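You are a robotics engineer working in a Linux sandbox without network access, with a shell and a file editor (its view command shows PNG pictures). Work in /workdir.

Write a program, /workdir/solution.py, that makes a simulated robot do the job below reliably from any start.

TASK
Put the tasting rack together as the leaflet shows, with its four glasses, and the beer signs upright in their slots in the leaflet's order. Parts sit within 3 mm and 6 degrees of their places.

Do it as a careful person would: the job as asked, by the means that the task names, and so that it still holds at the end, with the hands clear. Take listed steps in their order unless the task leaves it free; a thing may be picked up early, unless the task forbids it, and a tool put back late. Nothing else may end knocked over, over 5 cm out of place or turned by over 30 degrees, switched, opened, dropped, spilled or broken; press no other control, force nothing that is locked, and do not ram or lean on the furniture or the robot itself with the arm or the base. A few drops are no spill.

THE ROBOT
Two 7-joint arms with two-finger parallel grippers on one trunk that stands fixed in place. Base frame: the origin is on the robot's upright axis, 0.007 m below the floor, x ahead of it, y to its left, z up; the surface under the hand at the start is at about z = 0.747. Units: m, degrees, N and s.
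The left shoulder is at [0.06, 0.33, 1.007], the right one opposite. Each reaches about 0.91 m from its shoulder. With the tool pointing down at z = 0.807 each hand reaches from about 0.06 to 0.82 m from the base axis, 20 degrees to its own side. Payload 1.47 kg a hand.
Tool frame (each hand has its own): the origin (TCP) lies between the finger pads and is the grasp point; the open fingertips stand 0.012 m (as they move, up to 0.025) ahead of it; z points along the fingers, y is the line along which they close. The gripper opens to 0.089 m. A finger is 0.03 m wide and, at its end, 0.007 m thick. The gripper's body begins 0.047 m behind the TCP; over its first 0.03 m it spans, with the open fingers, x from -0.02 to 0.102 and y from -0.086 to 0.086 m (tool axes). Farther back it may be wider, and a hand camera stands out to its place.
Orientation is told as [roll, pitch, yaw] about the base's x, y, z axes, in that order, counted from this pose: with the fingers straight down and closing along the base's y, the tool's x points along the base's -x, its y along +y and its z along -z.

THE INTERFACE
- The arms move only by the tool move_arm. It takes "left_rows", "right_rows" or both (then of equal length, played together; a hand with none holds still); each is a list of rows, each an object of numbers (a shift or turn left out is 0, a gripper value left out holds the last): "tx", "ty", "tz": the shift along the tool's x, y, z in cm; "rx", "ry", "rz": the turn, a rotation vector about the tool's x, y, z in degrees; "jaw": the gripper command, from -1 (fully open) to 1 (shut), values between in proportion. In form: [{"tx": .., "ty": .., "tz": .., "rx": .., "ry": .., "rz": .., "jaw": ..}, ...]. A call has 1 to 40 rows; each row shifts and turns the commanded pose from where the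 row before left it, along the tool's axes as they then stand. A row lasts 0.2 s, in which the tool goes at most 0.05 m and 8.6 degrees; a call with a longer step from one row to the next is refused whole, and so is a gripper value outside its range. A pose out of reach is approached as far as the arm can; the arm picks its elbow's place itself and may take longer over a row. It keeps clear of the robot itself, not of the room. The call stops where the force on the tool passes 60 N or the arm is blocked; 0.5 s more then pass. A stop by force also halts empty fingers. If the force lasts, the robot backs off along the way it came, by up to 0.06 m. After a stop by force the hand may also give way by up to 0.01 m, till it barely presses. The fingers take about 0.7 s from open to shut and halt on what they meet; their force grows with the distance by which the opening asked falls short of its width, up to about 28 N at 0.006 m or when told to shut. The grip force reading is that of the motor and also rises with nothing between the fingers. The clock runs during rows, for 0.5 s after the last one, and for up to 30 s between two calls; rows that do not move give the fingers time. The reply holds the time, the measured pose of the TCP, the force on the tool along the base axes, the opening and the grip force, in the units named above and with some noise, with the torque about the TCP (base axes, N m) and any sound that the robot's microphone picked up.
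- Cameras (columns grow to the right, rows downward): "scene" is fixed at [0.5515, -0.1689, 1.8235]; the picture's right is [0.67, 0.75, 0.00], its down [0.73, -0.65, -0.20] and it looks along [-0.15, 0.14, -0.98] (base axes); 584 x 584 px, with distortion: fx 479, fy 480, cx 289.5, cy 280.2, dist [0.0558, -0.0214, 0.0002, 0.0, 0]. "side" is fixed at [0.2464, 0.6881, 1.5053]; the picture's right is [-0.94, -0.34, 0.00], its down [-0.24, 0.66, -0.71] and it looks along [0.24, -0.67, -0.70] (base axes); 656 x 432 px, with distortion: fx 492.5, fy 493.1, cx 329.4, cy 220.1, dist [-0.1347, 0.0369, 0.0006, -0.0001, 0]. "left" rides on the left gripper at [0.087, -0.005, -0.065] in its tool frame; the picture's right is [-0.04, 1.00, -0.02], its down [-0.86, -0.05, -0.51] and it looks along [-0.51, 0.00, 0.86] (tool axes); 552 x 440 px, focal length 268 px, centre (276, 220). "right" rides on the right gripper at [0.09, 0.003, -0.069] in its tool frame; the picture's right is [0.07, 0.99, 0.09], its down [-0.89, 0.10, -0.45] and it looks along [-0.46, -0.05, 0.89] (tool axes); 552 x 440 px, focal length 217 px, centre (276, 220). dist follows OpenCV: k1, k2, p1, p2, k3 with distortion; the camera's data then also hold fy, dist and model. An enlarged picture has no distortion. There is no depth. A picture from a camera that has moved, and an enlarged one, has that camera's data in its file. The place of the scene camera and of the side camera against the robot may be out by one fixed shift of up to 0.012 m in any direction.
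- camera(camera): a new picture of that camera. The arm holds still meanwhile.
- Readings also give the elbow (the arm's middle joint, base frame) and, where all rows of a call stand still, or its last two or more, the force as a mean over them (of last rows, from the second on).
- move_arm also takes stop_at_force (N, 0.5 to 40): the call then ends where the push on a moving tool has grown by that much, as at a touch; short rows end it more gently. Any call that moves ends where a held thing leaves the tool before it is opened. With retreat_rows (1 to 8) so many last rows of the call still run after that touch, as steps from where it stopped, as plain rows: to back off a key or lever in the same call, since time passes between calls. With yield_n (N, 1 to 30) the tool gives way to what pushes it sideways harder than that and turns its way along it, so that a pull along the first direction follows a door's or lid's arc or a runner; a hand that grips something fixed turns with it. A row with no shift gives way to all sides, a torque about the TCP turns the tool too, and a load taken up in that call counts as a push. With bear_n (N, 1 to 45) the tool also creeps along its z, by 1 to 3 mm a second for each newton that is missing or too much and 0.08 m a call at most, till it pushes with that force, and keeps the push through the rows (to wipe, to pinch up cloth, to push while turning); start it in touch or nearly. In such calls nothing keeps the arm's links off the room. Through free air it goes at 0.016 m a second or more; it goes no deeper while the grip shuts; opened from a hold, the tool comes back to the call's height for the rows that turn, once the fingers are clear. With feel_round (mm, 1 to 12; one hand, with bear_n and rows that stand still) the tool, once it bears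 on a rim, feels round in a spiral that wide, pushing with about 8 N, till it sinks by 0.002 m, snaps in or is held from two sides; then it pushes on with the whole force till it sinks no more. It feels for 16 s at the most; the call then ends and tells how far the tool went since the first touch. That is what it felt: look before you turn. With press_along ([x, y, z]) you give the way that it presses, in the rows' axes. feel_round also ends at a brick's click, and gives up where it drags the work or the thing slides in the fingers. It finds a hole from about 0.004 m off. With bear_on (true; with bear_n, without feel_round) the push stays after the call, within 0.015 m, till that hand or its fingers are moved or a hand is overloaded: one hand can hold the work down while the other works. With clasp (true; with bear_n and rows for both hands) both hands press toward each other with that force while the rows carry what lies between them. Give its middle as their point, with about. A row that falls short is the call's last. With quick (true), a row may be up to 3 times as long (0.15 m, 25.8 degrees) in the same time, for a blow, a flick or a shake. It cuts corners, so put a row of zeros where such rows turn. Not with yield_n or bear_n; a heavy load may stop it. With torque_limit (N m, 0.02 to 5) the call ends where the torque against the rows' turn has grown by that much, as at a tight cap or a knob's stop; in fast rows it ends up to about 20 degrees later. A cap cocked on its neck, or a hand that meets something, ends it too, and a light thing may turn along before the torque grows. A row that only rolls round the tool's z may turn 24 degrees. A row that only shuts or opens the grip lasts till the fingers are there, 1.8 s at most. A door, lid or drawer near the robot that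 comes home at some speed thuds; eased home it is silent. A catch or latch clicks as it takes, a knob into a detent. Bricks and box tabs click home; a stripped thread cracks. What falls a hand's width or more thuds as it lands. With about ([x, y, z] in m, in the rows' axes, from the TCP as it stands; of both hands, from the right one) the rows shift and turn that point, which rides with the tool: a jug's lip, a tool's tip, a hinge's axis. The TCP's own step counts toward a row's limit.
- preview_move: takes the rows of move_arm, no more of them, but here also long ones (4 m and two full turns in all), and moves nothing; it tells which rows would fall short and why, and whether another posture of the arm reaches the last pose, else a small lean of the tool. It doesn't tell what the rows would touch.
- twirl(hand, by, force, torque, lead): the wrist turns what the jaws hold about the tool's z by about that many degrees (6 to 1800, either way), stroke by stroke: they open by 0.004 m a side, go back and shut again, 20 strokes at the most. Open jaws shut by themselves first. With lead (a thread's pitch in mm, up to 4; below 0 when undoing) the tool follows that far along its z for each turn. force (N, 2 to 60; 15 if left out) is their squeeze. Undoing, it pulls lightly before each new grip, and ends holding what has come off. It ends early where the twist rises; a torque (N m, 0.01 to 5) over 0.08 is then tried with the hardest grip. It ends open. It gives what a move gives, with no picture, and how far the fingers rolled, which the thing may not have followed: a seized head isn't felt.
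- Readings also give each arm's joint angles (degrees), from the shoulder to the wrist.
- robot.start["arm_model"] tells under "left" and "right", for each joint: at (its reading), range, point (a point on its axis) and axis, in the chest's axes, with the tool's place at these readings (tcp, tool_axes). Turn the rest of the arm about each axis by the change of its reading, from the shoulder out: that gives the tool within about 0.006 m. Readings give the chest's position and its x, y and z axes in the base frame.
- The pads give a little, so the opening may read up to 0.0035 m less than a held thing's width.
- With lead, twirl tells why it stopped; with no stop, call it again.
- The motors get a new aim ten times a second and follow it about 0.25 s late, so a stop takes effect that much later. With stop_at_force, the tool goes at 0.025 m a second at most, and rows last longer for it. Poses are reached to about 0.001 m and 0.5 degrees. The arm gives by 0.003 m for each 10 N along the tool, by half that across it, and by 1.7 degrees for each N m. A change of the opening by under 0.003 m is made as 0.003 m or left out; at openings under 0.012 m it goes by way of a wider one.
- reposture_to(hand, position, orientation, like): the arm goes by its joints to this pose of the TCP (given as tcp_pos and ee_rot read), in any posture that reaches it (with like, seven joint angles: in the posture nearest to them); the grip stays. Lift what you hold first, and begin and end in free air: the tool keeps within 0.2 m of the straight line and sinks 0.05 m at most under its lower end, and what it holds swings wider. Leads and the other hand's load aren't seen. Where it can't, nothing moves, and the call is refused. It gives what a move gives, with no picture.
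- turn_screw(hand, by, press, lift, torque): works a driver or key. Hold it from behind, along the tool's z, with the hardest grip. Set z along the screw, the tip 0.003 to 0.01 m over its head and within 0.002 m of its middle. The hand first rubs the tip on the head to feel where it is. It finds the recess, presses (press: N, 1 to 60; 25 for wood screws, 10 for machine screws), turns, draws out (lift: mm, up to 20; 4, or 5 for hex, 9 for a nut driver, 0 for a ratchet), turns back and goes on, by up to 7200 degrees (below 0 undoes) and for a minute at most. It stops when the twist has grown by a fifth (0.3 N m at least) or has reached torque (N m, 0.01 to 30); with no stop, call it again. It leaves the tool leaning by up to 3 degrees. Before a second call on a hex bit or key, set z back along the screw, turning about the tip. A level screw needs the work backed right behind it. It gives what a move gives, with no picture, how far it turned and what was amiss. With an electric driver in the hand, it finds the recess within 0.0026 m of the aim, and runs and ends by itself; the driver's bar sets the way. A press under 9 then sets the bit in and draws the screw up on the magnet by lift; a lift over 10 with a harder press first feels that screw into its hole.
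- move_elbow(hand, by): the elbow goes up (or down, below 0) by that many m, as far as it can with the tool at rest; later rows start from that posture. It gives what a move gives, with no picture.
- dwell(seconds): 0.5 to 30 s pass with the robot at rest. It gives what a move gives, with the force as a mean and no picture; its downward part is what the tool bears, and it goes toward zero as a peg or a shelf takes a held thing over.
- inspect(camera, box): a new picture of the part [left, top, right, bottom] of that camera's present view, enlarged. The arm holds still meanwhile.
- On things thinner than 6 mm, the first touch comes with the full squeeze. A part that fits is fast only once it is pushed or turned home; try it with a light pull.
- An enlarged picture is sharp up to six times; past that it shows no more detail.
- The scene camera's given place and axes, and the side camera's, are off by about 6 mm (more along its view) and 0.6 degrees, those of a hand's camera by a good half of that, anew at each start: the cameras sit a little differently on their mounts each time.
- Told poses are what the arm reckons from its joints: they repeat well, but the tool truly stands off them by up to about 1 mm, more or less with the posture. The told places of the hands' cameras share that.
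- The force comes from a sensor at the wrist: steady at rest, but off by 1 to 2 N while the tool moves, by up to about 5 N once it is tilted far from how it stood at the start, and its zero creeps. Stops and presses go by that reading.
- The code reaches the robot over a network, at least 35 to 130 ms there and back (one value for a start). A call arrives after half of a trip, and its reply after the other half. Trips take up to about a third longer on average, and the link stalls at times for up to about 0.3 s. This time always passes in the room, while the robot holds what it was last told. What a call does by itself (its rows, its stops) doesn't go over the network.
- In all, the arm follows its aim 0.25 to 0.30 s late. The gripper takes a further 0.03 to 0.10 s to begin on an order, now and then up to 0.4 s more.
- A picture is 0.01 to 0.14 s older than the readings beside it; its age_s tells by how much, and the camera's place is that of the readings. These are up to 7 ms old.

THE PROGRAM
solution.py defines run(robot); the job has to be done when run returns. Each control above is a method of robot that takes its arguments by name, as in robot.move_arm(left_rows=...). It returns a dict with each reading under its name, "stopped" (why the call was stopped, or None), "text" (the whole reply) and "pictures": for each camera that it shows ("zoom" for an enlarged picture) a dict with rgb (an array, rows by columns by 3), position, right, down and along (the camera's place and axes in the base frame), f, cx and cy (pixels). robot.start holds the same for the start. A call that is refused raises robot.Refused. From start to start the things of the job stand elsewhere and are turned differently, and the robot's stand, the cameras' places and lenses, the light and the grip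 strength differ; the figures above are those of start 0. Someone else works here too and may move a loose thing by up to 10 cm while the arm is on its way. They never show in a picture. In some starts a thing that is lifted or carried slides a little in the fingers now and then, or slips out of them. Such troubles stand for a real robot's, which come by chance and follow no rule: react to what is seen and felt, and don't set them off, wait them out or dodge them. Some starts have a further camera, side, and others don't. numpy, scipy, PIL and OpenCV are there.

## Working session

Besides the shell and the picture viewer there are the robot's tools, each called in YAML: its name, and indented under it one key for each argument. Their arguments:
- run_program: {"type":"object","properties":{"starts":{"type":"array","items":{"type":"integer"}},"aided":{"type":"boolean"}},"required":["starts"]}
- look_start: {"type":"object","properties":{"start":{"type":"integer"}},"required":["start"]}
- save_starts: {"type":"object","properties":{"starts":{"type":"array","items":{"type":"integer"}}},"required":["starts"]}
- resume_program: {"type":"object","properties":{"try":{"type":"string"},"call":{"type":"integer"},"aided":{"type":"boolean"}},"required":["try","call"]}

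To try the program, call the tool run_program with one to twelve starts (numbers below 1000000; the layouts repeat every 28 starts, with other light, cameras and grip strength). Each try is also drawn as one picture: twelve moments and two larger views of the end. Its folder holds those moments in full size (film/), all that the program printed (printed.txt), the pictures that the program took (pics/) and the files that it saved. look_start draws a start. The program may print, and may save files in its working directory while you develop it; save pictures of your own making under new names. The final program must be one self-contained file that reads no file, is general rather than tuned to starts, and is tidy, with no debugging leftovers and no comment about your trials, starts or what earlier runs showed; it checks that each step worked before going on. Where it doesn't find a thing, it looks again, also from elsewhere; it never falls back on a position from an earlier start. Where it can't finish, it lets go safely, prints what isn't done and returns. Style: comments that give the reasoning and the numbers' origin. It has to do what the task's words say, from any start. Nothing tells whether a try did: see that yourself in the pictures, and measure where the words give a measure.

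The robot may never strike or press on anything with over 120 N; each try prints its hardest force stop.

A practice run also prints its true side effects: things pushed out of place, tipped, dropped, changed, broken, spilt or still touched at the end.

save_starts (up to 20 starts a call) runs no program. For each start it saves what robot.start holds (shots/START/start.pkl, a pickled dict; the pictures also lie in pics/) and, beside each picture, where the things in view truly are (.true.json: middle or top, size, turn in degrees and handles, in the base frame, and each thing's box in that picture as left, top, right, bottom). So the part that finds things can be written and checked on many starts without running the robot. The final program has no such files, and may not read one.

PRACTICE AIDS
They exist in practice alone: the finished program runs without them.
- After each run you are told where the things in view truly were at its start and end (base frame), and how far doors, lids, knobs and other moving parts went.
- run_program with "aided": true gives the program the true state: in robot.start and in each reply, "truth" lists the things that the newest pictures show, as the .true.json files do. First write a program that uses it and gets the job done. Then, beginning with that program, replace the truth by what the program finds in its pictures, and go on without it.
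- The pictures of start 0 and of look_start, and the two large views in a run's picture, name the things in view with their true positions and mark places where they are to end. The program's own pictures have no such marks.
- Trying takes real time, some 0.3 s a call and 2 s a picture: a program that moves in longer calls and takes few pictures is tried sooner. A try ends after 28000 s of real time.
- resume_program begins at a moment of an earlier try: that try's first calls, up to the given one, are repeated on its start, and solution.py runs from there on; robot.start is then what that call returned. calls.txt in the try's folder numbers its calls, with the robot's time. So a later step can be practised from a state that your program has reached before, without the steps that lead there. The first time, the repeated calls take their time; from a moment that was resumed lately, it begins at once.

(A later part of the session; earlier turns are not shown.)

```bash
cd /workdir && cat src/g_rig.py src/h_move.py src/i_parts.py
```

```text
class Rig:
    """Both arms, and the cameras that every start has."""

    CAMERAS = ("left", "right", "scene")

    def __init__(self, robot):
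        self.robot = robot
        self.arms = {side: Arm(robot, side) for side in ("left", "right")}
        self.arms["left"].other, self.arms["right"].other = self.arms["right"], self.arms["left"]
        self.mounts = {camera: Error() for camera in self.CAMERAS}
        self.first = {camera: View(robot.start["pictures"][camera], self.mounts[camera], screens=self.screens(camera))
                      for camera in self.CAMERAS}
        self.brackets = {side: inverse(arm.tool) @ self.first[side].told for side, arm in self.arms.items()}

    def screens(self, camera):
        return [box for side, arm in self.arms.items()
                for box in (finger_boxes(arm.tool, arm.width) + palm_boxes(arm.tool) if side == camera else arm.boxes())]

    def sight(self, camera, tool=None):
        """A camera's geometry without a new picture: as it stands, or with its open hand at `tool`."""
        view = copy.copy(self.first[camera])
        view.wobble = Error()
        view.screens = self.screens(camera) if tool is None else finger_boxes(tool, OPEN) + palm_boxes(tool)
        if camera in self.arms:
            view.told = (self.arms[camera].tool if tool is None else tool) @ self.brackets[camera]
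        return view

    def picture(self, camera):
        picture = self.robot.camera(camera=camera)["pictures"][camera]
        return View(picture, self.mounts[camera], screens=self.screens(camera))

    def close_up(self, camera, points, margin=0.02):
        """A picture enlarged round these points, by the six times at most up to which it is sharp."""
        sight = self.sight(camera)
        pixels = sight.project(points[:, None] + margin * np.r_[np.eye(3), -np.eye(3)]).reshape(-1, 2)
        pixels = np.clip(pixels[pixels[:, 0] > -1e4], 0, sight.extent)
        if not len(pixels):
            return self.picture(camera)
        half = np.clip((np.ptp(pixels, axis=0) / sight.extent).max(), 1 / 6, 1) * sight.extent / 2
        middle = np.clip((pixels.min(0) + pixels.max(0)) / 2, half, sight.extent - half)
        box = np.rint(np.r_[middle - half, middle + half]).astype(int).tolist()
        picture = self.robot.inspect(camera=camera, box=box)["pictures"]["zoom"]
        return View(picture, self.mounts[camera], screens=sight.screens)


def in_sight(view, points, boxes=()):
    """The share of the points that a camera has a free view of."""
    return (view.shows(view.project(points), 8) & ~hidden(points, view.T[:3, 3], [*view.screens, *boxes])).mean()


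# ---------------------------------------------------------------------------
# Moving about without touching anything
# ---------------------------------------------------------------------------

# Where a hand may stand to look at a spot: how far short of it, and how high over the table.
LOW_STANDS = ((0.0, 0.22), (0.1, 0.2), (0.2, 0.19), (0.27, 0.22), (0.35, 0.27), (0.45, 0.33), (0.55, 0.33))
HIGH_STANDS = ((-0.03, 0.3), (0.04, 0.3), (0.11, 0.3), (0.2, 0.3), (0.3, 0.3))


class Mover:
    """Plans free motion among the things that are known so far."""

    ARM_GAP = 0.03

    def __init__(self, robot):
        self.rig = Rig(robot)
        self.arms = list(self.rig.arms.values())
        self.known = []
        self.table, self.table_z = None, TABLE_ABOUT

    def others(self, *bodies):
        return [body for body in self.known if body not in bodies]

    def obstacles(self, *without):
        return [box for body in self.others(*without) for box in body.bulk()]

    def wall_room(self, posture):
        """How far the arm's moving links stay inside the table's far and side edges, where walls may stand."""
        local = apply(inverse(self.table[0]), posture.centres[2:])
        inside = np.minimum(self.table[1][0] - local[:, 0], self.table[1][1] - np.abs(local[:, 1]))
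        return (inside - posture.radii[2:]).min()

    def strain(self, arm, tool):
        """How awkward a pose is: near a wall, near a joint's limit, or on the other arm's side."""
        posture = Posture(arm.shoulder, tool)
        if not posture.possible():
            return np.inf
        room = self.wall_room(posture)
        return (max(0.025 - room, 0) / 0.02 + 30 * (room < 0.003)
                + max(posture.reach - 0.6, 0) / 0.04 + max(0.3 - posture.reach, 0) / 0.08
                + max(50 * DEG - posture.from_stop, 0) / (15 * DEG) + max(35 * DEG - posture.bend, 0) / (20 * DEG)
                + max(-arm.outward * tool[1, 3], 0) / 0.2)

    def raised(self, arm, tool, height):
        """A pose lifted to this height, and drawn toward the shoulder as far as the arm's reach then demands."""
        if height < tool[2, 3] + MM:
            return tool
        tool, inward = shift(z=height - tool[2, 3]) @ tool, unit((arm.shoulder - tool[:3, 3]) * (1, 1, 0))
        for _ in range(3):
            tool = frame(inward * max(Posture(arm.shoulder, tool).reach + 0.004 - Posture.STRETCHED, 0)) @ tool
        return tool

    def route(self, arm, goal):
        """Up, across and down to `goal`, just high enough to clear everything; None if no height does."""
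        start = arm.command
        bulk = skin(hand_boxes(np.eye(4), arm.width) + (arm.load.bulk(arm.in_hand) if arm.load else []))
        boxes = self.obstacles(arm.load)
        # A loose glass may have been moved since it was seen, so its surroundings are avoided where reach allows.
        around = [span(frame(body.T[:3, 3]), (-0.13, 0.13), (-0.13, 0.13), (0, GLASS[2] * body.size.mm))
                  for body in self.others(arm.load) if body.name == "glass" and not body.seat]

        def climb_is_free(low, high):
            """Straight up is how the hand got there. On a slant, it must not come nearer to anything."""
            least = min(clearance(apply(low, bulk), boxes) - MM, 0.008)
            return norm(high[:2, 3] - low[:2, 3]) < MM or all(
                clearance(apply(pose, bulk), boxes) > least for pose in straight(low, high, 0.01))

        # The way bows away from the trunk where the elbow would else fold back into a wall.
        for bow, avoided, rise in itertools.product((0, 0.08, 0.16), (boxes + around, boxes), np.arange(0, 0.3, 0.02)):
            up, over = (self.raised(arm, T, min(start[2, 3], goal[2, 3]) + rise) for T in (start, goal))
            across = arm.sweep(up, over, bow)
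            # The margin covers half the distance between two rows.
            if not all(clearance(apply(pose, bulk), avoided) > 0.023 for pose in [up] + across[::-1]):
                continue
            postures = [Posture(arm.shoulder, pose) for pose in (start, goal, up, *across)]
            rooms = [self.wall_room(posture) for posture in postures]
            if (min(rooms) > min(*rooms[:2], 0.003) - 0.003 and climb_is_free(start, up) and climb_is_free(goal, over)
                    and all(posture.reach < Posture.STRETCHED + 0.005 for posture in postures[2:])):
                return ([] if up is start else arm.sweep(start, up)) + across + (
                    [goal] if over is goal else arm.sweep(over, goal))
        return None

    def passes(self, arm, poses, postures):
        """Whether the arm, at each of these poses, keeps off each of the other arm's postures."""
        own = [Posture(arm.shoulder, pose) for pose in poses]
        return all(a.gap(b) > self.ARM_GAP for a in own for b in postures)

    def go(self, arm, poses, width=None):
        stop = arm.follow(poses, width)
        if stop:
            raise Mishap(f"the {arm.side} arm stopped: {stop}")

    def untwist(self, arm, tolerated=15):
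        """Bring an arm's elbow up. The hand strays by about 1 cm for each step of that."""
        postures = arm.untwisting(tolerated)
        bulk = skin(hand_boxes(arm.tool, arm.width) + (arm.load.bulk() if arm.load else []))
        if postures and clearance(bulk, self.obstacles(arm.load)) > 0.011 * len(postures):
            with contextlib.suppress(arm.robot.Refused):
                for joints in postures:
                    arm.reposture(joints)

    def roam(self, arm, path, width):
        """Follow a free path, with a halt to bring the elbow up wherever it would drift too near a wall."""
        while path:
            drifted = (k for k, (pose, posture) in enumerate(zip(path, arm.foresee(path)))
                       if self.wall_room(posture) < min(self.wall_room(Posture(arm.shoulder, pose)) - 0.006, 0.01))
            count = max(next(drifted, len(path)), 1)
            self.go(arm, path[:count], width)
            path = path[count:]
            if path:
                self.untwist(arm, tolerated=2)

    def travel(self, arm, goal, width=None):
        """Bring a hand to `goal`; the other one makes way first if it has to."""
        if not arm.load:
            self.untwist(arm)
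        path = self.route(arm, goal)
        if path is None:
            raise Mishap(f"no free way for the {arm.side} hand")
        if not self.passes(arm, path[::-2], [arm.other.posture]):
            self.watch(arm.other, goal[None, :3, 3], path, need=0.0)
        self.roam(arm, path, width)

    def watch(self, arm, points, busy, need=8.0, stands=LOW_STANDS, along=0 * Z, inertia=0.2):
        """Put an idle hand where it sees the points and is clear of the other hand's poses `busy`.

        `need` weighs the view against the arm's strain; `inertia` is what any move has to gain.
        A line of sight `along` that direction is preferred.
        """
        self.untwist(arm)
        other, target = arm.other, points.mean(0)
        postures = [other.posture] + [Posture(other.shoulder, pose) for pose in busy[::-2]]
        screens = hand_boxes(busy[-1], other.width) + postures[1].boxes()
        screens += [box for body in self.others(other.load) for box in body.solids()]
        options = [arm.command]
        for x, y, spin in itertools.product((0.3, 0.42, 0.55), (0.25, 0.35, 0.47), (90, 180, 270)):
            place = np.array([x, arm.outward * y, self.table_z + 0.28])
            options.append(tool_pose(place, arm.bearing(place) + spin * DEG))
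        for degrees, (away, high) in itertools.product(range(0, 360, 15), stands):
            heading = np.array([np.cos(degrees * DEG), np.sin(degrees * DEG)])
            options.append(tool_pose([*(target[:2] - away * heading), self.table_z + high], degrees * DEG))

        def cost(tool):
            effort = self.strain(arm, tool)
            if effort == np.inf or tool[0, 3] < 0.27 or not self.passes(arm, [tool], postures):
                return np.inf
            sight = self.rig.sight(arm.side, tool)
            turning = abs(Posture(arm.shoulder, tool).spin - arm.posture.spin)
            line = sight.T[:3, 3] - target
            view = 1 - in_sight(sight, points, screens) + norm(line) - 0.5 * abs(unit(line) @ along)
            return (effort + need * view
                    + norm(tool[:3, 3] - arm.command[:3, 3]) + 0.05 * turning + inertia * (tool is not arm.command))

        for tool in cheapest_first(options, cost):
            if tool is arm.command:
                return
            path = self.route(arm, tool)
            # Arms that stand close already may part, so only a further approach rules a way out.
            least = min(self.ARM_GAP, Posture(arm.shoulder, arm.command).gap(other.posture) - 0.01)
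            if path and all(Posture(arm.shoulder, pose).gap(other.posture) > least for pose in path):
                self.roam(arm, path, OPEN)
                return
        raise Mishap(f"no place for the {arm.side} hand to wait")


def clearance(points, boxes):
    """The least distance of the points from the boxes, as far as it is under 5 cm."""
    least, low, high = 0.05, points.min(0), points.max(0)
    for T, half in boxes:
        extent = np.abs(T[:3, :3]) @ half + max(least, 0)
        if ((T[:3, 3] + extent > low) & (T[:3, 3] - extent < high)).all():
            least = min(least, box_distance(points, (T, half)).min())
    return least


def cheapest_first(options, cost):
    """The options whose cost is finite, in its order."""
    costs = [cost(option) for option in options]
    return [options[k] for k in np.argsort(costs) if costs[k] < np.inf]


# ---------------------------------------------------------------------------
# The loose parts, and how a hand can hold them
# ---------------------------------------------------------------------------

class Seat:
    """A place for a part: a hole in the paddle or the block, which moves with it, or a spot on the table."""

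    def __init__(self, T, holder=None):
        self.holder, self.local = holder, T
        if holder:                                      # kept in nominal mm, as the kit's size may not be final
            self.local = inverse(holder.T) @ T
            self.local[:3, 3] /= holder.size.mm

    @property
    def T(self):
        if self.holder:
            return self.holder.at(*self.local[:3, 3]) @ frame(rotation=self.local[:3, :3])
        return self.local

    def turned(self, degrees):
        return Seat(self.T @ turn(Z * degrees * DEG), self.holder)


class Grasp:
    """A hold on a part, from where the fingertips end and how the hand is turned and then tilted.

    `room` is left beside each open finger. With `low`, the tips go down to what the part lies on.
    With `roll`, it is the same hold turned in a flat part's plane.
    """

    def __init__(self, part, tips, degrees, tilt, width, cost, room=0.008, low=False, roll=0):
        mm = part.size.mm
        self.width, self.cost, self.room, self.low = width * mm, cost, room, low
        self.T = (part.about_middle(Y * roll) @ tool_pose(np.multiply(tips, mm), degrees * DEG)
                  @ turn(Y * tilt * DEG) @ shift(z=-fingertip(self.width)))
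        self.kind = (degrees, tilt, roll)


def tilt_cost(tilt):
    return abs(tilt) / 30 + (tilt / 30) ** 2


class Part(Body):
    DEPTH = 0.0                 # how far it sinks into its place (mm)
    TURNS = (0, 180)            # the turns at which it fits its place
    TILTS = (0, 12, -12, 24, -24, 36, -36)              # of the hand about its closing line, for reach
    FLIPS = ()                  # the turns that put it upside down and yet change nothing
    RESTS = ()                  # the turns with which it can rest on a level surface; the first two are steady

    def __init__(self, name, shape, size):
        super().__init__(name, shape, size)
        self.seat = None        # where it sits in the block or on the paddle, if it does
        self.middle = (shape.solids + shape.keep_out)[0][0]

    def grasps(self):
        """The holds on it as it stands."""
        raise NotImplementedError

    def fallen_grasps(self):
        """Further holds, for when it lies or leans."""
        return []

    def hovering(self, T):
        """A frame raised from its seat, so that the part waits 9 mm over its hole."""
        return shift(z=self.DEPTH * self.size.mm + 0.009) @ T

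    def with_hole(self, seat):
        """The points to be seen while it is aimed: its corners, and the rim of the hole below them."""
        corners = self.corners(self.hovering(seat.T))
        return np.r_[corners, at_height(corners[:, :2], corners[:, 2].min() - 0.008)]

    def about_middle(self, degrees):
        """A turn about its middle, by a rotation vector in its own axes."""
        return frame(self.middle * self.size.mm) @ turn(degrees * DEG) @ frame(-self.middle * self.size.mm)

    def alike(self):
        """The frames that describe it as it lies, the most upright one first."""
        return sorted([self.T] + [self.T @ self.about_middle(flip) for flip in self.FLIPS], key=lean_of)

    def extent(self):
        return np.ptp(self.corners(np.eye(4)), axis=0)

    def loose(self, mm):
        """A spread in which each shift and each turn moves its corners by about so many mm."""
        half = self.extent() / 2
        return mm * MM * np.r_[1, 1, 1, 1 / np.sqrt(dot(half, half) - half ** 2)]

    def doubt(self):
        """How far off it may be from where it was last seen. In a slot it can do little but lean."""
        return spread(1, 1, 0.3, 3, 0.5, 2) if self.seat else self.loose(2)

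    def resting(self, rest, position, degrees):
        """Its frame as it rests on the level of `position`, with its middle over that."""
        T = flat((0, 0, 0), degrees * DEG) @ turn(rest * DEG)
        ends = apply(T, [end for line in self.shape.lines for end in line[:2]]) * self.size.mm
        return frame(position - [*apply(T, self.middle * self.size.mm)[:2], ends[:, 2].min()]) @ T

    def sits_in(self, seat):
        """Within 2.5 mm and 4 degrees, a little better than the task asks."""
        off = inverse(seat.T) @ self.T
        twist = abs(wrap(yaw_of(off), np.pi)) * self.SEEN[5]
        return norm(off[:3, 3]) < 0.0025 and max(lean_of(off), twist) < 4 * DEG

    def side_grasps(self, z, width, deep, cost, **options):
        """Holds across a part that lies, with the fingers' corners `deep` below its middle.

        A hand that leans toward the part's top can stand it up by leaning the other way.
        """
        grasps = []
        for degrees, tilt, side in itertools.product((90, 270), (36, 45, 54, 72, 90, 108, 126, 144), (-1, 1)):
            # A finger is 30 mm wide, and its corners are rounded by 5 mm.
            corner = (10 * abs(np.cos(tilt * DEG)) + 5 - 5 * np.sin(tilt * DEG)) * MM / self.size.mm
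            y = -side * np.sin(degrees * DEG) * (deep - corner)
            grasps.append(Grasp(self, (0, y, z), degrees, side * tilt, width, cost + abs(tilt - 45) / 90, **options))
        return grasps


class FlatPart(Part):
    RESTS = (0 * X, 90 * X, -90 * X, 90 * Y)

    def fallen_grasps(self):
        """By its faces from any side, or by either pair of its edges."""
        wide, thick, high = self.extent() / self.size.mm
        grasps = [Grasp(self, self.middle, degrees, tilt, thick, 3)
                  for degrees in self.TURNS for tilt in range(45, 316, 15)]
        for (roll, width), off in itertools.product(((0, wide), (90, high)), (0, -9, 9)):
            grasps += self.side_grasps(self.middle[2] + off, width, thick / 2 - 1, 4 + abs(off) / 9,
                                       room=0.005, low=True, roll=roll)
        return grasps


class Upright(FlatPart):
    DEPTH = TENON[1]
    FLIPS = (180 * Y,)

    def __init__(self, size):
        super().__init__("upright", upright_shape(), size)

    def grasps(self):
        """By its faces, which squares it with the hand, or else by its edges."""
        wide, thick, _ = UPRIGHT
        holds = [(28, 0, thick, 0.0), (22, 90, wide, 0.5)]
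        return [Grasp(self, (0, 0, z), degrees + turned, tilt, width, cost + tilt_cost(tilt))
                for z, degrees, width, cost in holds for turned in self.TURNS for tilt in self.TILTS]


class Sign(FlatPart):
    DEPTH = SIGN_DEPTH

    def __init__(self, size):
        super().__init__("sign", sign_shape(), size)

    def grasps(self):
        """By its faces, as deep as the rail beside the slots allows, or else by its edges."""
        wide, thick, _ = SIGN
        holds = [(z, 0, thick, z / 100) for z in (15, 19, 22)] + [(14, 90, wide, 0.8)]
        return [Grasp(self, (0, 0, z), degrees + turned, tilt, width, cost + tilt_cost(tilt))
                for z, degrees, width, cost in holds for turned in self.TURNS for tilt in self.TILTS]


class Rail(Part):
    DEPTH = TENON[1]
    FLIPS = (180 * X,)
    RESTS = (0 * X,)

    def __init__(self, size):
        super().__init__("rail", rail_shape(), size)

    def doubt(self):
        return spread(3, 3, 2, 2, 0.7, 1)

    def grasps(self):
        """Across its width; or by the web between two holes, where the hand can lean out for reach."""
        across = [Grasp(self, (x, 0, z), degrees, 0, RAIL[1], abs(x) / 50 + (z + 10) / 5, room=0.005)
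                  for x in range(-68, 69, 17) for z in (-10, -7.5) for degrees in (0, 180)]
        # The flat fingers touch a round hole with their edges, 15 mm from their middle.
        web = STATIONS[0] - STATIONS[1] - 2 * np.sqrt(HOLE_RADIUS ** 2 - (0.015 / self.size.mm) ** 2)
        return across + [
            Grasp(self, (x, 0, abs(tilt) / 6 - 11), degrees, tilt, web, 1 + abs(x) / 50 + (tilt / 15) ** 2, room=0.01)
            for x in (-68, 0, 68) for degrees in (90, 270) for tilt in (0, 10, -10, 18, -18, 26, -26)]


class Glass(Part):
    DEPTH = UPRIGHT[2] + RAIL[2]
    TURNS = range(0, 360, 30)
    RESTS = (0 * X, 85.8 * X)                           # a lying cone's axis rises toward the rim
    SEEN = np.array([1, 1, 1, 1, 1, 0])

    def __init__(self, size):
        super().__init__("glass", GlassShape(), size)

    def alike(self):
        """Its turn about its own axis doesn't matter: the frame with a level x serves for all."""
        axis = self.T[:3, 2]
        if lean_of(self.T) < 3 * DEG:
            return [frame(self.T[:3, 3])]
        return [flat(self.T[:3, 3], np.arctan2(axis[0], -axis[1])) @ turn(X * lean_of(self.T))]

    def doubt(self):
        return spread(4, 4, 0.5, 0, 0, 0) if lean_of(self.T) < 0.5 * DEG else spread(4, 4, 2, 2, 4, 0)

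    def grasps(self):
        """Round the part that stays above the rail."""
        return [Grasp(self, (0, 0, 68), degrees, tilt, 2 * GLASS[1], tilt_cost(tilt), room=0.01)
                for degrees in self.TURNS for tilt in self.TILTS]

    def fallen_grasps(self):
        return self.side_grasps(68, 2 * GLASS[1] - 2, 14, 4)
```

```bash
cd /workdir && cat src/j_survey.py
```

```text
# ---------------------------------------------------------------------------
# Getting to know the table
# ---------------------------------------------------------------------------

HAND_MOUNT = spread(3, 3, 5, 0.4, 0.4, 0.4)            # the cameras' errors, as the manual gives them
SCENE_MOUNT = spread(8, 8, 14, 0.6, 0.6, 0.6)
WOBBLE = spread(0.4, 0.4, 0.4, 0.06, 0.06, 0.06)       # the true tool against the told one
# Where the table is looked over, in shares of its half depth and half width.
LOOKOUTS = ((0, 0.5), (0, -0.4), (0, 0.05), (-0.5, 0.65), (0.4, -0.6), (0.5, 0.6), (-0.5, -0.6), (-0.6, -0.05))


class Surveyor(Mover):
    """Finds the things, and gauges the cameras on the paddle."""

    def __init__(self, robot):
        super().__init__(robot)
        self.size = Size(0.98 * MM)
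        self.leaflet = Body("leaflet", leaflet_shape(), Size())
        self.paddle = Body("paddle", paddle_shape(), self.size)
        self.block = Body("block", block_shape(), self.size)
        self.rest = Body("rest", Shape(), Size())
        self.rail = Rail(self.size)
        self.uprights = [Upright(self.size) for _ in range(2)]
        self.signs = [Sign(self.size) for _ in STATIONS]
        self.glasses = [Glass(self.size) for _ in STATIONS]
        for part, (x, y, degrees) in zip(self.uprights + self.signs, STOCK):
            part.seat = Seat(self.block.at(x, y, 0, degrees), self.block)
        self.gauged = []
        self.unseen = []                                # the space that the rail hides at first

    @property
    def parts(self):
        return [*self.uprights, self.rail, *self.signs, *self.glasses]

    def carry_along(self, holder):
        """Put what sits in the block or on the paddle where that now is. Returns these parts."""
        riders = [part for part in self.parts if part.seat and part.seat.holder is holder]
        for part in riders:
            part.T = part.seat.T
        return riders

    # -- the cameras --------------------------------------------------------

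    def gauge(self, view):
        """Add a picture of the paddle to those from which the cameras' true places are worked out."""
        fit([view], [self.paddle], {view.wobble: spread(7, 7, 9, 0.5, 0.5, 0.6)})
        share, count = support([view], self.paddle)
        if share < 0.55 or count < 15:
            view.wobble.T = np.eye(4)
            return False
        self.gauged.append(view)
        priors = {self.paddle: spread(8, 8, 6, 0, 0, 2), self.size: 0.03}
        priors.update({mount: SCENE_MOUNT if camera == "scene" else HAND_MOUNT for camera, mount in self.rig.mounts.items()})
        priors.update({seen.wobble: WOBBLE for seen in self.gauged})
        fit(self.gauged, [self.paddle], priors, search=False)
        self.table_z = self.paddle.T[2, 3] - BOARD[2] * self.size.mm
        return True

    def find_furniture(self, views):
        self.leaflet.T, self.leaflet.size.mm = leaflet_guess(views, self.table_z)
        self.table = table_box(shaded(views, [self.leaflet]), self.table_z)

    def first_look(self, views):
        """Find the paddle while the cameras still disagree, so in each picture by itself."""
        self.find_furniture(views)
        self.known, self.gauged = [self.leaflet], []
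        results = []
        for guess in self.wood_guesses(views, self.paddle, BOARD[2]):
            for view in views:
                trial = Body("paddle", self.paddle.shape, Size(self.size.mm), guess)
                fit([view], [trial], {trial: spread(12, 8, 0, 0, 0, 2), trial.size: 0.05})
                share, count = support([view], trial)
                results.append((share * count / (count + 15), trial))
        _, trial = best_of(results)
        self.paddle.T, self.size.mm = trial.T, trial.size.mm
        self.known.append(self.paddle)
        return any([self.gauge(view) for view in views])

    def gauge_pose(self, arm, spin, outward, sideways):
        """A pose that looks at the paddle with about this turn and these tilts of the hand (degrees)."""
        rng = np.random.default_rng(0)
        options = []
        for along, slant, distance, twist, share in rng.uniform((-150, 5, 0.25, -30, 0.2), (150, 40, 0.36, 30, 1.1), (300, 5)):
            aim = self.paddle.at(along)[:3, 3]
            ahead = flat((0, 0, 0), arm.bearing(aim))
            tool = tool_pose(aim, yaw_of(ahead) + arm.outward * (spin + twist) * DEG,
                             apply(ahead, (sideways, -outward, 0)) * share * DEG)
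            eye = distance * np.array([np.sin(slant * DEG), 0, -np.cos(slant * DEG)])
            tool = tool @ frame(eye - self.rig.brackets[arm.side][:3, 3])
            # The glasses are not known yet, so the fingers stay well above their height.
            if tool[2, 3] > self.table_z + 0.18 and tool[0, 3] > 0.25:
                options.append((tool, abs(along) / 150 + abs(twist) / 60 - 2 * share))
        for tool, _ in cheapest_first(options, lambda option: option[1] + self.strain(arm, option[0])):
            if clearance(skin(hand_boxes(tool, OPEN)), self.obstacles()) > 0.045 and self.route(arm, tool):
                return tool
        return None

    def gauge_cameras(self):
        """Look at the paddle from all round: turns reveal a camera's offset across the tool, tilts along it.

        Returns whether the pictures agree, which they don't if the paddle was moved meanwhile.
        """
        missed = 0
        for arm in self.arms:
            poses = [(80, 0, 25), (150, 30, 0), (220, -15, 0), (290, 0, -25)]
            for pose in poses[::1 if arm.joints[6] < 0 else -1]:
                tool = self.gauge_pose(arm, *pose)
                if tool is not None:
                    self.travel(arm, tool)
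                    missed += not self.gauge(self.rig.close_up(arm.side, self.paddle.corners()[:8], 0.01))
        return missed < 2 and all(norm(view.wobble.T[:3, 3]) < 0.002 and support([view], self.paddle)[0] > 0.45
                                  for view in self.gauged)

    # -- looking ------------------------------------------------------------

    def face(self, arm, spot, radius, stands=LOW_STANDS):
        """Turn a hand's camera on a circle on the table."""
        ring = np.array([flat(spot, degrees * DEG) @ (radius, 0, 0, 1) for degrees in range(0, 360, 30)])[:, :3]
        self.watch(arm, ring, [arm.other.command], need=10, stands=stands)

    def nearer_arm(self, spot):
        return min(self.arms, key=lambda arm: norm(spot - arm.shoulder))

    def look_round(self, spot):
        arm = self.nearer_arm(spot)
        self.face(arm, spot, 0.22, HIGH_STANDS)
        return self.rig.picture(arm.side)

    def look_over(self, lookout):
        return self.look_round(apply(self.table[0], self.table[1] * (*lookout, 0)))

    def search(self, name, find, views):
        """Try `find` on the pictures, and add new ones from elsewhere till it succeeds."""
        lookouts = list(LOOKOUTS[2:] + LOOKOUTS[:2])
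        while not find(views[-6:]):
            if not lookouts:
                raise Mishap(f"the {name} cannot be found")
            views += [self.look_over(lookouts.pop(0)), self.look_over(lookouts.pop(0)), self.rig.picture("scene")]

    def settle(self, views, body, guess, *priors):
        """Fit a body from a guess, with each of the ever looser priors; a looser one has to fit clearly better.

        Returns the share of its edges that is confirmed, less if few are in sight.
        """
        results = []
        for looseness, prior in enumerate(priors):
            body.T = guess
            fit(views, [body], {body: prior * body.SEEN}, self.others(body))
            share, count = support(views, body, self.others(body))
            results.append((share * count / (count + 6) - 0.08 * looseness, body.T))
        score, body.T = best_of(results)
        return score

    def wood_guesses(self, views, body, height):
        z = self.table_z + height * self.size.mm
        wood = wood_map(shaded(views, self.known), z, self.table)
        return [guess for _, guess in stamp_guesses(wood, body, z, 360 if body is self.paddle else 180)]

    def find_holder(self, views, holder):
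        """Find the block or the paddle. Their holes, and what stands in these, tell which way round they lie."""
        bodies = [holder, *self.carry_along(holder)]
        self.known = self.others(*bodies)
        results = []
        for guess in self.wood_guesses(views, holder, BLOCK[2]):
            self.settle(views, holder, guess, spread(10, 10, 0, 0, 0, 3))
            for holder.T in (holder.T, holder.at(degrees=180)):
                self.carry_along(holder)
                shares = [support(views, body, bodies)[0] for body in bodies]
                results.append(((shares[0] + np.mean(shares)) / 2, holder.T))
        score, holder.T = best_of(results)
        self.carry_along(holder)
        self.known += bodies
        return score > 0.55

    def rail_guesses(self, views):
        """It lies on a rest as thick as itself, or beside that, or aslant on it."""
        return self.wood_guesses(views, self.rail, 1.7 * RAIL[2])[:2]

    def map_rest(self, views):
        """Whatever further wood shows near the rail is its rest, which the fingers must spare."""
        z = self.table_z + RAIL[2] * MM
        wood = wood_map(shaded(views, self.known), z, self.table)
        cells = at_height(GROUND[::2, ::2][wood[::2, ::2] > 0.3], z)
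        half = np.array([CELL / MM, CELL / MM, RAIL[2] / 2])
        self.rest.shape.keep_out = [(cell / MM - Z * half, half) for cell in cells if norm(cell - self.rail.T[:3, 3]) < 0.24]
        self.known.append(self.rest)
        self.unseen = [(T, half + 0.03 * Z) for T, half in self.rail.solids()]

    def bare_table(self, points):
        """Where on the table nothing is known or likely to stand."""
        points = at_height(points[..., :2], self.table_z + 0.01)
        free = box_distance(points, self.table) < -0.01
        for box in self.obstacles(self.rest) + self.unseen:
            free &= box_distance(points, box) > 0.012
        return free

    def glass_guesses(self, views, count):
        """The frames of up to so many glasses that are not known, standing anywhere on the table."""
        probe = Glass(self.size)
        guesses = scan_guesses(shaded(views, [self.leaflet]), probe, at_height(self.table[0][:2, 3], self.table_z),
                               norm(self.table[1][:2]), self.bare_table, count + 4)
        results = [(self.settle(views, probe, guess, spread(3, 3, 0, 0, 0, 0)) + match, probe.T) for match, guess in guesses]
        return [T for score, T in distinct(results, count, 0.045) if score > 0.9]

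    def find_glasses(self, views):
        missing = [glass for glass in self.glasses if glass not in self.known]
        for glass, glass.T in zip(missing, self.glass_guesses(views, len(missing))):
            self.known.append(glass)
        return all(glass in self.known for glass in self.glasses)

    # -- parts that are not where they were ---------------------------------

    def resting_guesses(self, views, part, middle, radius):
        """Frames in which the part may stand, lie or lean round a spot, on the table or on one of the boards."""
        fields = [strange_edges(view, self.others(self.rest)) for view in views]
        extent = part.extent()
        near = (norm(GROUND - middle[:2]) < radius) & (box_distance(at_height(GROUND, self.table_z), self.table) < 0)
        surfaces, bare = [], near
        for board in {self.paddle, self.block, self.rail} & set(self.known):
            box = board.solids()[0]
            outside = box_distance(at_height(GROUND, box[0][2, 3]), (box[0], box[1] + Z))
            surfaces.append((board.T[2, 3], near & (outside < 0.005)))
            bare = bare & ((outside > -0.015) | (board is self.rail))
        spots = []
        for z, there in [(self.table_z, bare), *surfaces]:
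            busy = busy_map(views, fields, z + extent.min() / 2 + 0.005, np.median(extent) / 2) * there
            spots += [(busy[peak], shift(*GROUND[peak], z)) for peak in peaks(busy, 5)]
        guesses = [tumbled_guess(views, fields, part, spot[:3, 3]) for _, spot in distinct(spots, 5, 0.015)]
        self.dbg = distinct(spots, 5, 0.015), guesses
        return [guess for _, guess in distinct(guesses, 3, 0.006, 15 * DEG)]

    def pictures_of(self, points, margin):
        return [self.rig.close_up(camera, points, margin) for camera in Rig.CAMERAS
                if in_sight(self.rig.sight(camera), points) > 0.5]

    def plausible(self, part):
        """Whether a part can be where a fit has put it: neither inside something nor the same as another part."""
        middle = part.corners().mean(0)
        return (middle[2] > self.table_z and all(box_distance(middle, box) > 0 for body in self.others(self.rail)
                                                 for box in body.solids())
                and all(norm(middle - body.corners().mean(0)) > 0.012 for body in self.known if body.name == part.name))

    def find_part(self, part, guesses, least=0.62):
        """Check the guesses in enlarged pictures, and take the best fit if it is good enough."""
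        results = [(least, part.T)]
        for guess in guesses:
            points = part.corners(guess)
            arm = self.nearer_arm(points.mean(0))
            self.watch(arm, points, [arm.other.command], inertia=2.0)
            views = self.pictures_of(points, 0.03)
            self.settle(views, part, guess, part.loose(1.5), part.loose(5))
            score = self.settle(views, part, part.T, part.loose(0.8))
            if self.plausible(part):
                results.append((score, part.alike()[0]))
                if score > 0.78:
                    break
        score, part.T = best_of(results)
        if score > least:
            self.known.append(part)
        return score > least

    def find_fallen(self, views, part, middle, radius):
        found = (part is self.rail and self.find_part(part, self.rail_guesses(views))
                 or part in self.glasses and self.find_part(part, self.glass_guesses(views, 1))
                 or self.find_part(part, self.resting_guesses(views, part, middle, radius)))
        if found and part in self.signs:
            self.find_top(part)
        return found

    def locate(self, part, likely=()):
        """Find a part anew: where it was, all round there, where else it is likely to be, all over the table."""
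        middle, part.seat = at_height(part.T[:2, 3], self.table_z), None
        self.known = self.others(part)
        near = self.nearer_arm(middle)
        for arm in (near, near.other):
            self.face(arm, middle, 0.14)
        if not (self.find_part(part, [part.T], 0.7)
                or any(self.find_fallen(self.pictures_of(middle[None], radius + 0.03), part, middle, radius)
                       for radius in (0.14, 0.25))
                or self.find_part(part, likely, 0.7)):
            self.search(part.name, lambda views: views and self.find_fallen(views[-3:], part, middle, np.inf), [])

    def find_top(self, sign):
        """A fallen sign is nearly square and looks the same either way up, but for its lettering."""
        arm = self.nearer_arm(sign.T[:3, 3])
        self.watch(arm, sign.corners(), [arm.other.command], need=10, along=2 * sign.T[:3, 1])
        views = self.pictures_of(sign.corners(), 0.015)
        _, sign.T = best_of([(self.settle(views, sign, guess, sign.loose(1)), sign.T)
                             for guess in (sign.T, sign.T @ sign.about_middle(90 * Y))])
        if sum(lettering_height(view, sign, self.others(sign)) for view in views) < 0:
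            sign.T = sign.T @ sign.about_middle(180 * Y)

    # -- the leaflet --------------------------------------------------------

    def read_leaflet(self, camera, approach):
        """The colours of the signs in the drawing of the finished rack, from the handle on, or None."""
        panel = np.array([self.leaflet.at(x, y, 1)[:3, 3] for x in np.linspace(*PANEL[0], 8)[1:-1]
                          for y in np.linspace(*PANEL[1], 6)[1:-1]])
        if approach:
            arm = self.rig.arms[camera]
            self.watch(arm, panel, [arm.other.command], need=10)
        if in_sight(self.rig.sight(camera), panel) < 0.9:
            return None
        return drawn_signs(self.rig.close_up(camera, panel, 0.04), self.leaflet)

    def sign_colours(self, stands):
        """The four signs' colours in one picture, or None."""
        tops = np.array([sign.at(x, 0, 40)[:3, 3] for sign in self.signs for x in (-20, 20)])
        arm = self.nearer_arm(tops.mean(0))
        self.watch(arm, tops, [arm.other.command], need=10, stands=stands)
        view = self.rig.close_up(arm.side, tops, 0.05)
        self.settle([view], self.block, self.block.T, spread(2, 2, 0, 0, 0, 1))
        self.carry_along(self.block)
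        if min(self.settle([view], sign, sign.T, spread(0.7, 0.7, 0, 3, 0, 1.5)) for sign in self.signs) < 0.4:
            return None
        colours = [top_colour(view, sign, self.known) for sign in self.signs]
        return None if any(colour is None for colour in colours) else np.array(colours)

    def order_signs(self):
        """Sort the signs as drawn. The best pairing does not depend on a camera's colour cast or gain."""
        readers = [("scene", False), ("left", False), ("right", False), ("left", True), ("right", True)]
        for reader, stands in zip(2 * readers, itertools.cycle((LOW_STANDS, HIGH_STANDS))):
            drawn = self.read_leaflet(*reader)
            if drawn is None:
                continue
            seen = self.sign_colours(stands)
            if seen is None:
                self.find_stock([self.rig.picture(camera) for camera in Rig.CAMERAS])
                continue
            likeness = tints(drawn) @ tints(seen).T
            (first, order), (second, _) = sorted(((likeness[range(4), order].sum(), order)
                                                  for order in itertools.permutations(range(4))), reverse=True)[:2]
            if first > 0.88 and first - second > 0.1:   # 1 for a perfect match
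                self.signs = [self.signs[k] for k in order]
                return
        raise Mishap("the signs cannot be matched with the leaflet")

    def find_stock(self, views):
        """Find the block, and any upright or sign that is not in its slot there."""
        self.search("block", lambda newest: self.find_holder(newest, self.block), views)
        for part in self.carry_along(self.block):
            share, count = support(views[-6:], part, self.known)
            if share < 0.3 and count > 10:
                self.locate(part)

    def survey(self):
        views = list(self.rig.first.values())
        for arm in self.arms:
            self.untwist(arm)
        for _ in range(3):
            self.search("paddle", self.first_look, views)
            if self.gauge_cameras():
                break
            views = [self.rig.picture(camera) for camera in Rig.CAMERAS]
        views += [*map(self.look_over, LOOKOUTS[:2]), self.rig.picture("scene")]
        self.find_furniture(views[-6:])
        self.find_stock(views)
        self.search("rail", lambda newest: self.find_part(self.rail, self.rail_guesses(newest)), views)
        self.map_rest(views[-6:])
        self.search("fourth glass", self.find_glasses, views)
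        self.order_signs()
```

```bash
cd /workdir && cat src/k_plan.py src/l_job.py
```

```text
# ---------------------------------------------------------------------------
# Choosing the hand, the hold and any stop on the way
# ---------------------------------------------------------------------------

LET_GO = 0.004              # each finger opens this far to let go

Leg = collections.namedtuple("Leg", "cost arm grasp source seat")


class Planner:
    """Plans how one part is moved. `failures` counts the kinds of hold that have not worked for it."""

    def __init__(self, job, part, failures):
        self.job, self.part, self.failures = job, part, failures
        self.grasps = part.grasps() + (part.fallen_grasps() if lean_of(part.T) > 10 * DEG else [])
        self.boxes = job.obstacles(part)
        self.strains, self.rooms = {}, {}

    def strain(self, arm, tool):
        """The hand comes from above, so it leans by 60 degrees at most and closes about level."""
        slant = abs(tool[2, 1])
        if tool[2, 2] > -0.5 or slant > 0.6:
            return np.inf
        key = (arm, *np.round(tool, 4).ravel())
        if key not in self.strains:
            self.strains[key] = 4 * slant + max(self.job.strain(arm, shift(z=rise) @ tool) for rise in (0.0, 0.06))
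        return self.strains[key]

    def room(self, tool, grasp, opened):
        """The least distance of the hand from the table and from all but the part, as it opens."""
        key = (grasp.width, opened, *np.round(tool, 4).ravel())
        if key not in self.rooms:
            tool = shift(z=0.003 * grasp.low) @ tool    # there the tips are meant to touch
            points = skin(hand_boxes(tool, grasp.width + 2 * opened) + finger_boxes(tool, grasp.width))
            self.rooms[key] = min(clearance(points, self.boxes), points[:, 2].min() - self.job.table_z)
        return self.rooms[key]

    def direct(self, source, seat):
        """The best leg that takes the part from the frame `source` to `seat`, or None."""
        options = []
        seats = [(turned, turned.T) for turned in map(seat.turned, self.part.TURNS)]
        for arm, grasp in itertools.product(self.job.arms, self.grasps):
            take = source @ grasp.T
            cost = (grasp.cost + self.strain(arm, take) + 2 * norm(take[:3, 3] - arm.shoulder)
                    + self.failures[arm, grasp.kind])
            if cost < np.inf:
                options += [Leg(cost + self.strain(arm, T @ grasp.T) + 0.1 * norm(T[:3, 0] - source[:3, 0]),
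                                arm, grasp, source, turned) for turned, T in seats]
        best = None
        for leg in cheapest_first(options, lambda option: option.cost):
            if best and leg.cost > best.cost:
                break
            rooms = np.array([self.room(source @ leg.grasp.T, leg.grasp, leg.grasp.room),
                              self.room(leg.seat.T @ leg.grasp.T, leg.grasp, LET_GO)])
            cost = leg.cost + np.maximum(1 - rooms / 0.005, 0).sum()
            if rooms.min() > MM and (not best or cost < best.cost):
                best = leg._replace(cost=cost)
        return best

    def empty_holes(self):
        """The holes in the paddle and the block in which the part can wait."""
        job, holes = self.job, []
        if self.part in job.uprights:
            holes = [(job.paddle, (x, RACK_Y, 90)) for x in (-MORTISE_X, MORTISE_X)] + [(job.block, at) for at in STOCK[:2]]
        elif self.part in job.signs:
            holes = [(job.paddle, (x, SLOT_Y, 0)) for x in STATIONS] + [(job.block, at) for at in STOCK[2:]]
        seats = [Seat(holder.at(x, y, 0, degrees), holder) for holder, (x, y, degrees) in holes]
        return [seat for seat in seats if all(norm(part.T[:3, 3] - seat.T[:3, 3]) > 0.003 for part in job.parts)]

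    def bare_spots(self, rest):
        """Roomy spots on the table, in handy places, at which the part can rest in this way."""
        job = self.job
        points = at_height(GROUND, job.table_z)
        room = cv2.distanceTransform(job.bare_table(points).astype(np.uint8), cv2.DIST_L2, 3) * CELL
        seats = []
        for handy in ((0.5, -0.25), (0.5, 0.0), (0.5, 0.25)):
            spot = points.reshape(-1, 3)[(norm(GROUND - handy) - 6 * np.minimum(room, 0.08)).argmin()]
            seats += [Seat(self.part.resting(rest, spot, degrees)) for degrees in range(0, 360 if rest.any() else 180, 45)]
        return [seat for seat in seats if clearance(skin(self.part.bulk(seat.T)), self.boxes) > 0.012]

    def outset(self, seat):
        legs = filter(None, (self.direct(source, seat) for source in self.part.alike()))
        return min(legs, key=lambda leg: leg.cost, default=None)

    def first_leg(self, seat):
        """The first leg of the best way to the seat: straight there, or else by way of ever less steady stops."""
        stages = [self.empty_holes] + [lambda rest=rest: self.bare_spots(rest) for rest in self.part.RESTS[:2]]
        onward, best = [(0.0, seat)], self.outset(seat)
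        for extra, stage in enumerate(stages, 1):
            if best and best.cost < 4 + 2 * extra:      # a stop could hardly be better
                break
            goals = sorted(onward, key=lambda goal: goal[0])[:5]
            for stop in stage():
                legs = [(self.direct(stop.T, goal), cost) for cost, goal in goals]
                remaining = extra + min((leg.cost + cost for leg, cost in legs if leg), default=np.inf)
                if remaining < np.inf:
                    onward.append((remaining, stop))
                    leg = self.outset(stop)
                    if leg and (not best or leg.cost + remaining < best.cost):
                        best = leg._replace(cost=leg.cost + remaining)
        if best is None:
            raise Mishap(f"no hand can bring the {self.part.name} to its place")
        return best


# ---------------------------------------------------------------------------
# The job
# ---------------------------------------------------------------------------

# A hole has 1.3 mm of play, so after two misses the aim is varied in such steps (mm): mostly along
# the pads, where the hand's own camera judges worst.
NUDGES = ((0, 0), (0, 0), (1.3, 0), (-1.3, 0), (0, 1), (0, -1), (2.5, 0), (-2.5, 0))
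CLOSE = spread(0.6, 0.6, 0.5, 0.6, 0.6, 0.6)           # a part that is right where it is expected


class Assembler(Surveyor):
    def __init__(self, robot):
        super().__init__(robot)
        self.strayed = set()                            # the paddle or the block, once it was missed
        self.places = {}                                # where each part belongs

    # -- measuring ----------------------------------------------------------

    def close_ups(self, points, margin, holder):
        """Pictures of the points from the hands, nearest first, each lined up on the holder if there is one."""
        def distance(arm):
            return norm(self.rig.sight(arm.side).T[:3, 3] - points.mean(0))

        # A camera's aim is good to about 0.15 degrees: too little from afar, unless it can be lined up.
        views = [self.rig.close_up(arm.side, points, margin) for arm in sorted(self.arms, key=distance)
                 if in_sight(self.rig.sight(arm.side), points) > 0.2 and distance(arm) < (0.8 if holder else 0.42)]
        if holder:
            self.follow_holder(views, holder)
        return views

    def line_up(self, views, holder, prior):
        """Fit the holder, and each picture's own small error. Returns how well each picture then agrees."""
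        fit(views, [holder], {holder: prior}, self.known)
        # The rail hides much of the paddle, but its own edges then tie the pictures together.
        rails = {part: spread(0.7, 0.7, 0.3, 0.3, 0.1, 0.2) for part in self.carry_along(holder) if part is self.rail}
        for view in views:
            fit([view], [holder, *rails], {view.wobble: 2 * WOBBLE}, self.known)
        priors = {holder: spread(1.5, 1.5, 0, 0, 0, 0.4), **rails, **{view.wobble: WOBBLE for view in views}}
        fit(views, [holder, *rails], priors, self.known, search=False)
        shares = [support([view], body, self.known) for view in views for body in (holder, *rails)]
        self.carry_along(holder)
        return shares

    def follow_holder(self, views, holder):
        """Measure where the paddle or the block lies now: they are loose, and a touch may shift them."""
        before = holder.T
        still, nudged, pushed = (spread(mm, mm, 0, 0, 0, mm / 3) for mm in (0.6, 3, 7))
        for prior, least in ((still, 0.72), (nudged, 0.72), (pushed, 0.72), (still, 0.55)):
            if all(share > least or count < 12 for share, count in self.line_up(views, holder, prior)):
                return
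            holder.T = before
            for view in views:
                view.wobble.T = np.eye(4)
        self.carry_along(holder)
        self.strayed.add(holder)
        raise Mishap(f"the {holder.name} is not where it was")

    def measure(self, views, part, *loose):
        expected = part.T
        if self.settle(views, part, expected, np.minimum(loose[0], CLOSE), *loose) < 0.45:
            part.T = expected
            raise Mishap(f"the {part.name} is not where it should be")

    # -- handling -----------------------------------------------------------

    def over(self, tool, part):
        """The pose above a hold, in the plane of the pads, at which the hand can open fully."""
        way = unit(Z - tool[2, 1] * tool[:3, 1])
        points, boxes = skin(hand_boxes(tool, OPEN) + finger_boxes(tool, OPEN / 2)), self.obstacles(part)
        heights = np.arange(0.045, 0.12, 0.012)
        return frame(way * next((h for h in heights if clearance(points + h * way, boxes) > 0.004), heights[-1])) @ tool

    def pick(self, arm, part, grasp):
        self.travel(arm, self.over(part.T @ grasp.T, part), OPEN)
        views = self.close_ups(part.corners(), 0.04, part.seat and part.seat.holder)
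        self.measure(views, part, part.doubt())
        goal = part.T @ grasp.T
        above = self.over(goal, part)
        self.go(arm, straight(arm.command, above, 0.005) + [above] * 3, grasp.width + 2 * grasp.room)
        if grasp.low and abs(part.T[2, 1]) > 0.99:
            # A flat part is only a few mm thick, so the surface is felt for. The tips advance as they close.
            touched = arm.follow(straight(above, shift(z=-0.007) @ goal, 0.003), stop_at_force=3)
            advance = (fingertip(grasp.width) - fingertip(arm.width)) * -goal[2, 2]
            blocked = arm.tool[2, 3] > goal[2, 3] + 0.002
            self.go(arm, [shift(z=advance + 0.0006) @ arm.tool if touched else goal])
        else:
            blocked = arm.follow(straight(above, goal, 0.004), stop_at_force=6) and arm.tool[2, 3] > goal[2, 3] + 0.003
        if blocked:
            raise Mishap(f"the fingers met something on their way to the {part.name}")
        self.go(arm, [arm.command] * 3, 0.0)
        if not -0.005 < arm.width - grasp.width < 0.005 or arm.width < 0.0012:
            raise Mishap(f"the fingers closed to {arm.width / MM:.0f} mm on the {part.name}")
        arm.load, arm.in_hand, part.seat = part, inverse(arm.tool) @ part.T, None
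        goal = arm.command
        if arm.follow(straight(goal, shift(z=part.DEPTH * self.size.mm / 2 + 0.014) @ goal, 0.005), stop_at_force=20):
            arm.follow(straight(arm.command, goal, 0.003) if arm.load else [], stop_at_force=20)
            arm.load = None
            raise Mishap(f"the {part.name} did not come up")

    def aim(self, arm, part, seat):
        """Measure the held part against its hole, and bring it over that. Returns the tool's pose at the seat."""
        for _ in range(3):
            views = self.close_ups(np.r_[part.corners(), part.corners(seat.T)], 0.025, seat.holder)
            # Between the pads it can only slide in their plane and swing about the closing line.
            closing = np.abs(arm.in_hand[1, :3])
            slid = spread(*(4 - 3.4 * closing), *(0.8 + 5 * closing))
            self.measure(views, part, slid, 2.5 * slid)
            arm.in_hand = inverse(arm.tool) @ part.T
            home = seat.T @ inverse(arm.in_hand)
            if norm(home[:2, 3] - arm.tool[:2, 3]) < 0.004 and norm(six_of(inverse(home) @ arm.tool)[3:]) < 3 * DEG:
                break
            hover = part.hovering(home)
            self.go(arm, straight(arm.command, hover, 0.004) + [hover])
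        return home

    def insert(self, arm, part, seat):
        """Lower the part into its hole. It needs no push, so at any touch it is lifted and aimed anew."""
        self.travel(arm, shift(z=0.01) @ part.hovering(seat.T) @ inverse(arm.in_hand))   # it may slide down on the way
        # The hand's own camera looks along its pads, so a view across them adds the most.
        self.watch(arm.other, part.with_hole(seat), [arm.command], along=arm.command[:3, 1], inertia=1.5)
        for along, across in NUDGES:
            home = self.aim(arm, part, seat)
            home = frame((along * np.cross(home[:3, 1], Z) + across * home[:3, 1]) * MM) @ home
            hover = part.hovering(home)
            self.go(arm, straight(arm.command, hover, 0.004) + [hover])
            arm.follow(straight(hover, shift(z=-0.0015) @ home, 0.002), stop_at_force=5)
            if not arm.load:
                raise Mishap(f"the {part.name} slipped out of the fingers")
            if part.T[2, 3] - seat.T[2, 3] < 0.002:
                return
            self.go(arm, straight(arm.command, hover, 0.005))
        raise Mishap(f"the {part.name} does not go in")

    def lower(self, arm, distance):
        """Lower the hand till what it holds touches."""
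        arm.follow(straight(arm.command, shift(z=-distance) @ arm.command, 0.003), stop_at_force=3)

    def put(self, arm, part, seat):
        if seat.holder:
            self.insert(arm, part, seat)
        else:
            self.travel(arm, shift(z=0.025) @ seat.T @ inverse(arm.in_hand))
            self.lower(arm, 0.032)
        self.let_go(arm, part)

    def let_go(self, arm, part):
        """Open a little, as neighbours may stand close, rise, and open fully."""
        arm.load = None
        self.go(arm, [arm.command] * 3, arm.width + 2 * LET_GO + 0.002)
        self.go(arm, straight(arm.command, shift(z=0.01) @ self.over(arm.command, part), 0.01))
        self.go(arm, [arm.command] * 3, OPEN)

    def inspect(self, part, seat):
        self.measure(self.close_ups(part.corners(), 0.025, seat.holder), part, spread(1.5, 1.5, 2, 2, 2, 2))
        if seat.holder and part.sits_in(seat):
            part.seat = Seat(part.T, seat.holder)

    def bring(self, part, leg):
        _, arm, grasp, part.T, seat = leg
        origin = part.seat or Seat(part.T)
        take, arrival = self.over(part.T @ grasp.T, part), part.hovering(seat.T) @ grasp.T
        busy = arm.sweep(arm.command, take) + arm.sweep(take, arrival)
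        self.watch(arm.other, part.with_hole(seat), busy, along=arrival[:3, 1])
        self.pick(arm, part, grasp)
        try:
            self.put(arm, part, seat)
        finally:
            # A part that could not be fitted goes back: into its slot, or else just onto that place.
            for back in (origin, Seat(origin.T)):
                with contextlib.suppress(Mishap):
                    if arm.load:
                        self.put(arm, part, back)
        self.inspect(part, seat)

    def free_hands(self):
        """Set down whatever is still held, and get the fingers out from among the things."""
        for arm in self.arms:
            part = arm.load
            if part:
                self.lower(arm, part.corners()[:, 2].min() - self.table_z + 0.01)
            if arm.width < OPEN - 0.003:
                with contextlib.suppress(Mishap):
                    self.let_go(arm, part)

    def install(self, part, seat, lost=False):
        """Bring a part into its seat; returns whether it sits there. After a mishap the things are found anew."""
        self.places[part] = seat
        failures, origin, patience = collections.Counter(), part.T, 12
        while patience > 0:
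            leg = None
            try:
                for holder in list(self.strayed):
                    self.find_again(holder)
                if lost:
                    self.locate(part, [origin, seat.T])
                    lost = False
                if part.sits_in(seat):
                    part.seat = Seat(part.T, seat.holder)
                    return True
                leg, origin = Planner(self, part, failures).first_leg(seat), part.T
                self.bring(part, leg)
            except Mishap as mishap:
                print(f"Looking again: {mishap}.")
                self.free_hands()
                lost = True
                if leg:
                    failures[leg.arm, leg.grasp.kind] += 0.4
            patience -= 1 if leg else 5                 # where nothing was moved, another round finds little new
        return False

    def install_all(self, places):
        """One of the leaflet's steps. A part that can't be got at is tried again when the others are out of its way."""
        for part, seat in [place for place in places if not self.install(*place)]:
            if not self.install(part, seat, lost=True):
                raise Mishap(f"the {part.name} could not be fitted")

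    def find_again(self, holder):
        views = [self.look_round(at_height(holder.T[:2, 3], self.table_z)), self.rig.picture("scene")]
        self.search(holder.name, lambda newest: self.find_holder(newest, holder), views)
        self.strayed.remove(holder)

    # -- the leaflet's steps ------------------------------------------------

    def assemble(self):
        """Uprights, rail, signs, glasses. Far places come first, so that near ones can serve as stops."""
        paddle = self.paddle

        def far_first(places):
            return sorted(places, key=lambda place: -norm(place[1].T[:3, 3] - self.block.T[:3, 3]))

        mortises = [Seat(paddle.at(x, RACK_Y, 0, 90), paddle) for x in (-MORTISE_X, MORTISE_X)]
        self.install_all(far_first(zip(self.uprights, mortises)))
        first, second = (upright.at(z=UPRIGHT[2] + RAIL[2])[:3, 3] for upright in self.uprights)
        self.install_all([(self.rail, Seat(flat((first + second) / 2, np.arctan2(*(second - first)[1::-1])), paddle))])
        self.install_all(far_first(zip(self.signs, [Seat(paddle.at(x, SLOT_Y), paddle) for x in STATIONS])))
        holes = [flat([*self.rail.at(x)[:2, 3], paddle.T[2, 3]], yaw_of(self.rail.T)) for x in STATIONS]
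        self.install_all(zip(self.glasses, [Seat(hole, paddle) for hole in holes]))

    def review(self):
        """Draw both hands well back and look the rack over; whatever is not seen in its place is seen to."""
        for arm in self.arms:
            self.watch(arm, self.paddle.corners()[:8], [arm.other.command], stands=HIGH_STANDS)
        views = self.close_ups(np.concatenate([part.corners() for part in self.parts]), 0.02, self.paddle)
        seen = {part: support(views, part, self.known) for part in self.parts}
        amiss = [part for part, (share, count) in seen.items() if share < 0.4 and count > 12]
        for part in amiss:
            self.install(part, self.places[part], lost=True)
        return not amiss

    def unfinished(self):
        return [part.name for part in self.parts
                if not (part.seat and part in self.places and part.sits_in(self.places[part]))]


def run(robot):
    job = Assembler(robot)
    try:
        job.survey()
        job.assemble()
        if not job.review():
            job.review()
    except (Mishap, robot.Refused) as mishap:
        print(f"Giving up: {mishap}.")
    finally:
        job.free_hands()
    missing = job.unfinished()
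    print(f"Not in place: {', '.join(missing)}." if missing else "The rack is complete.")
```

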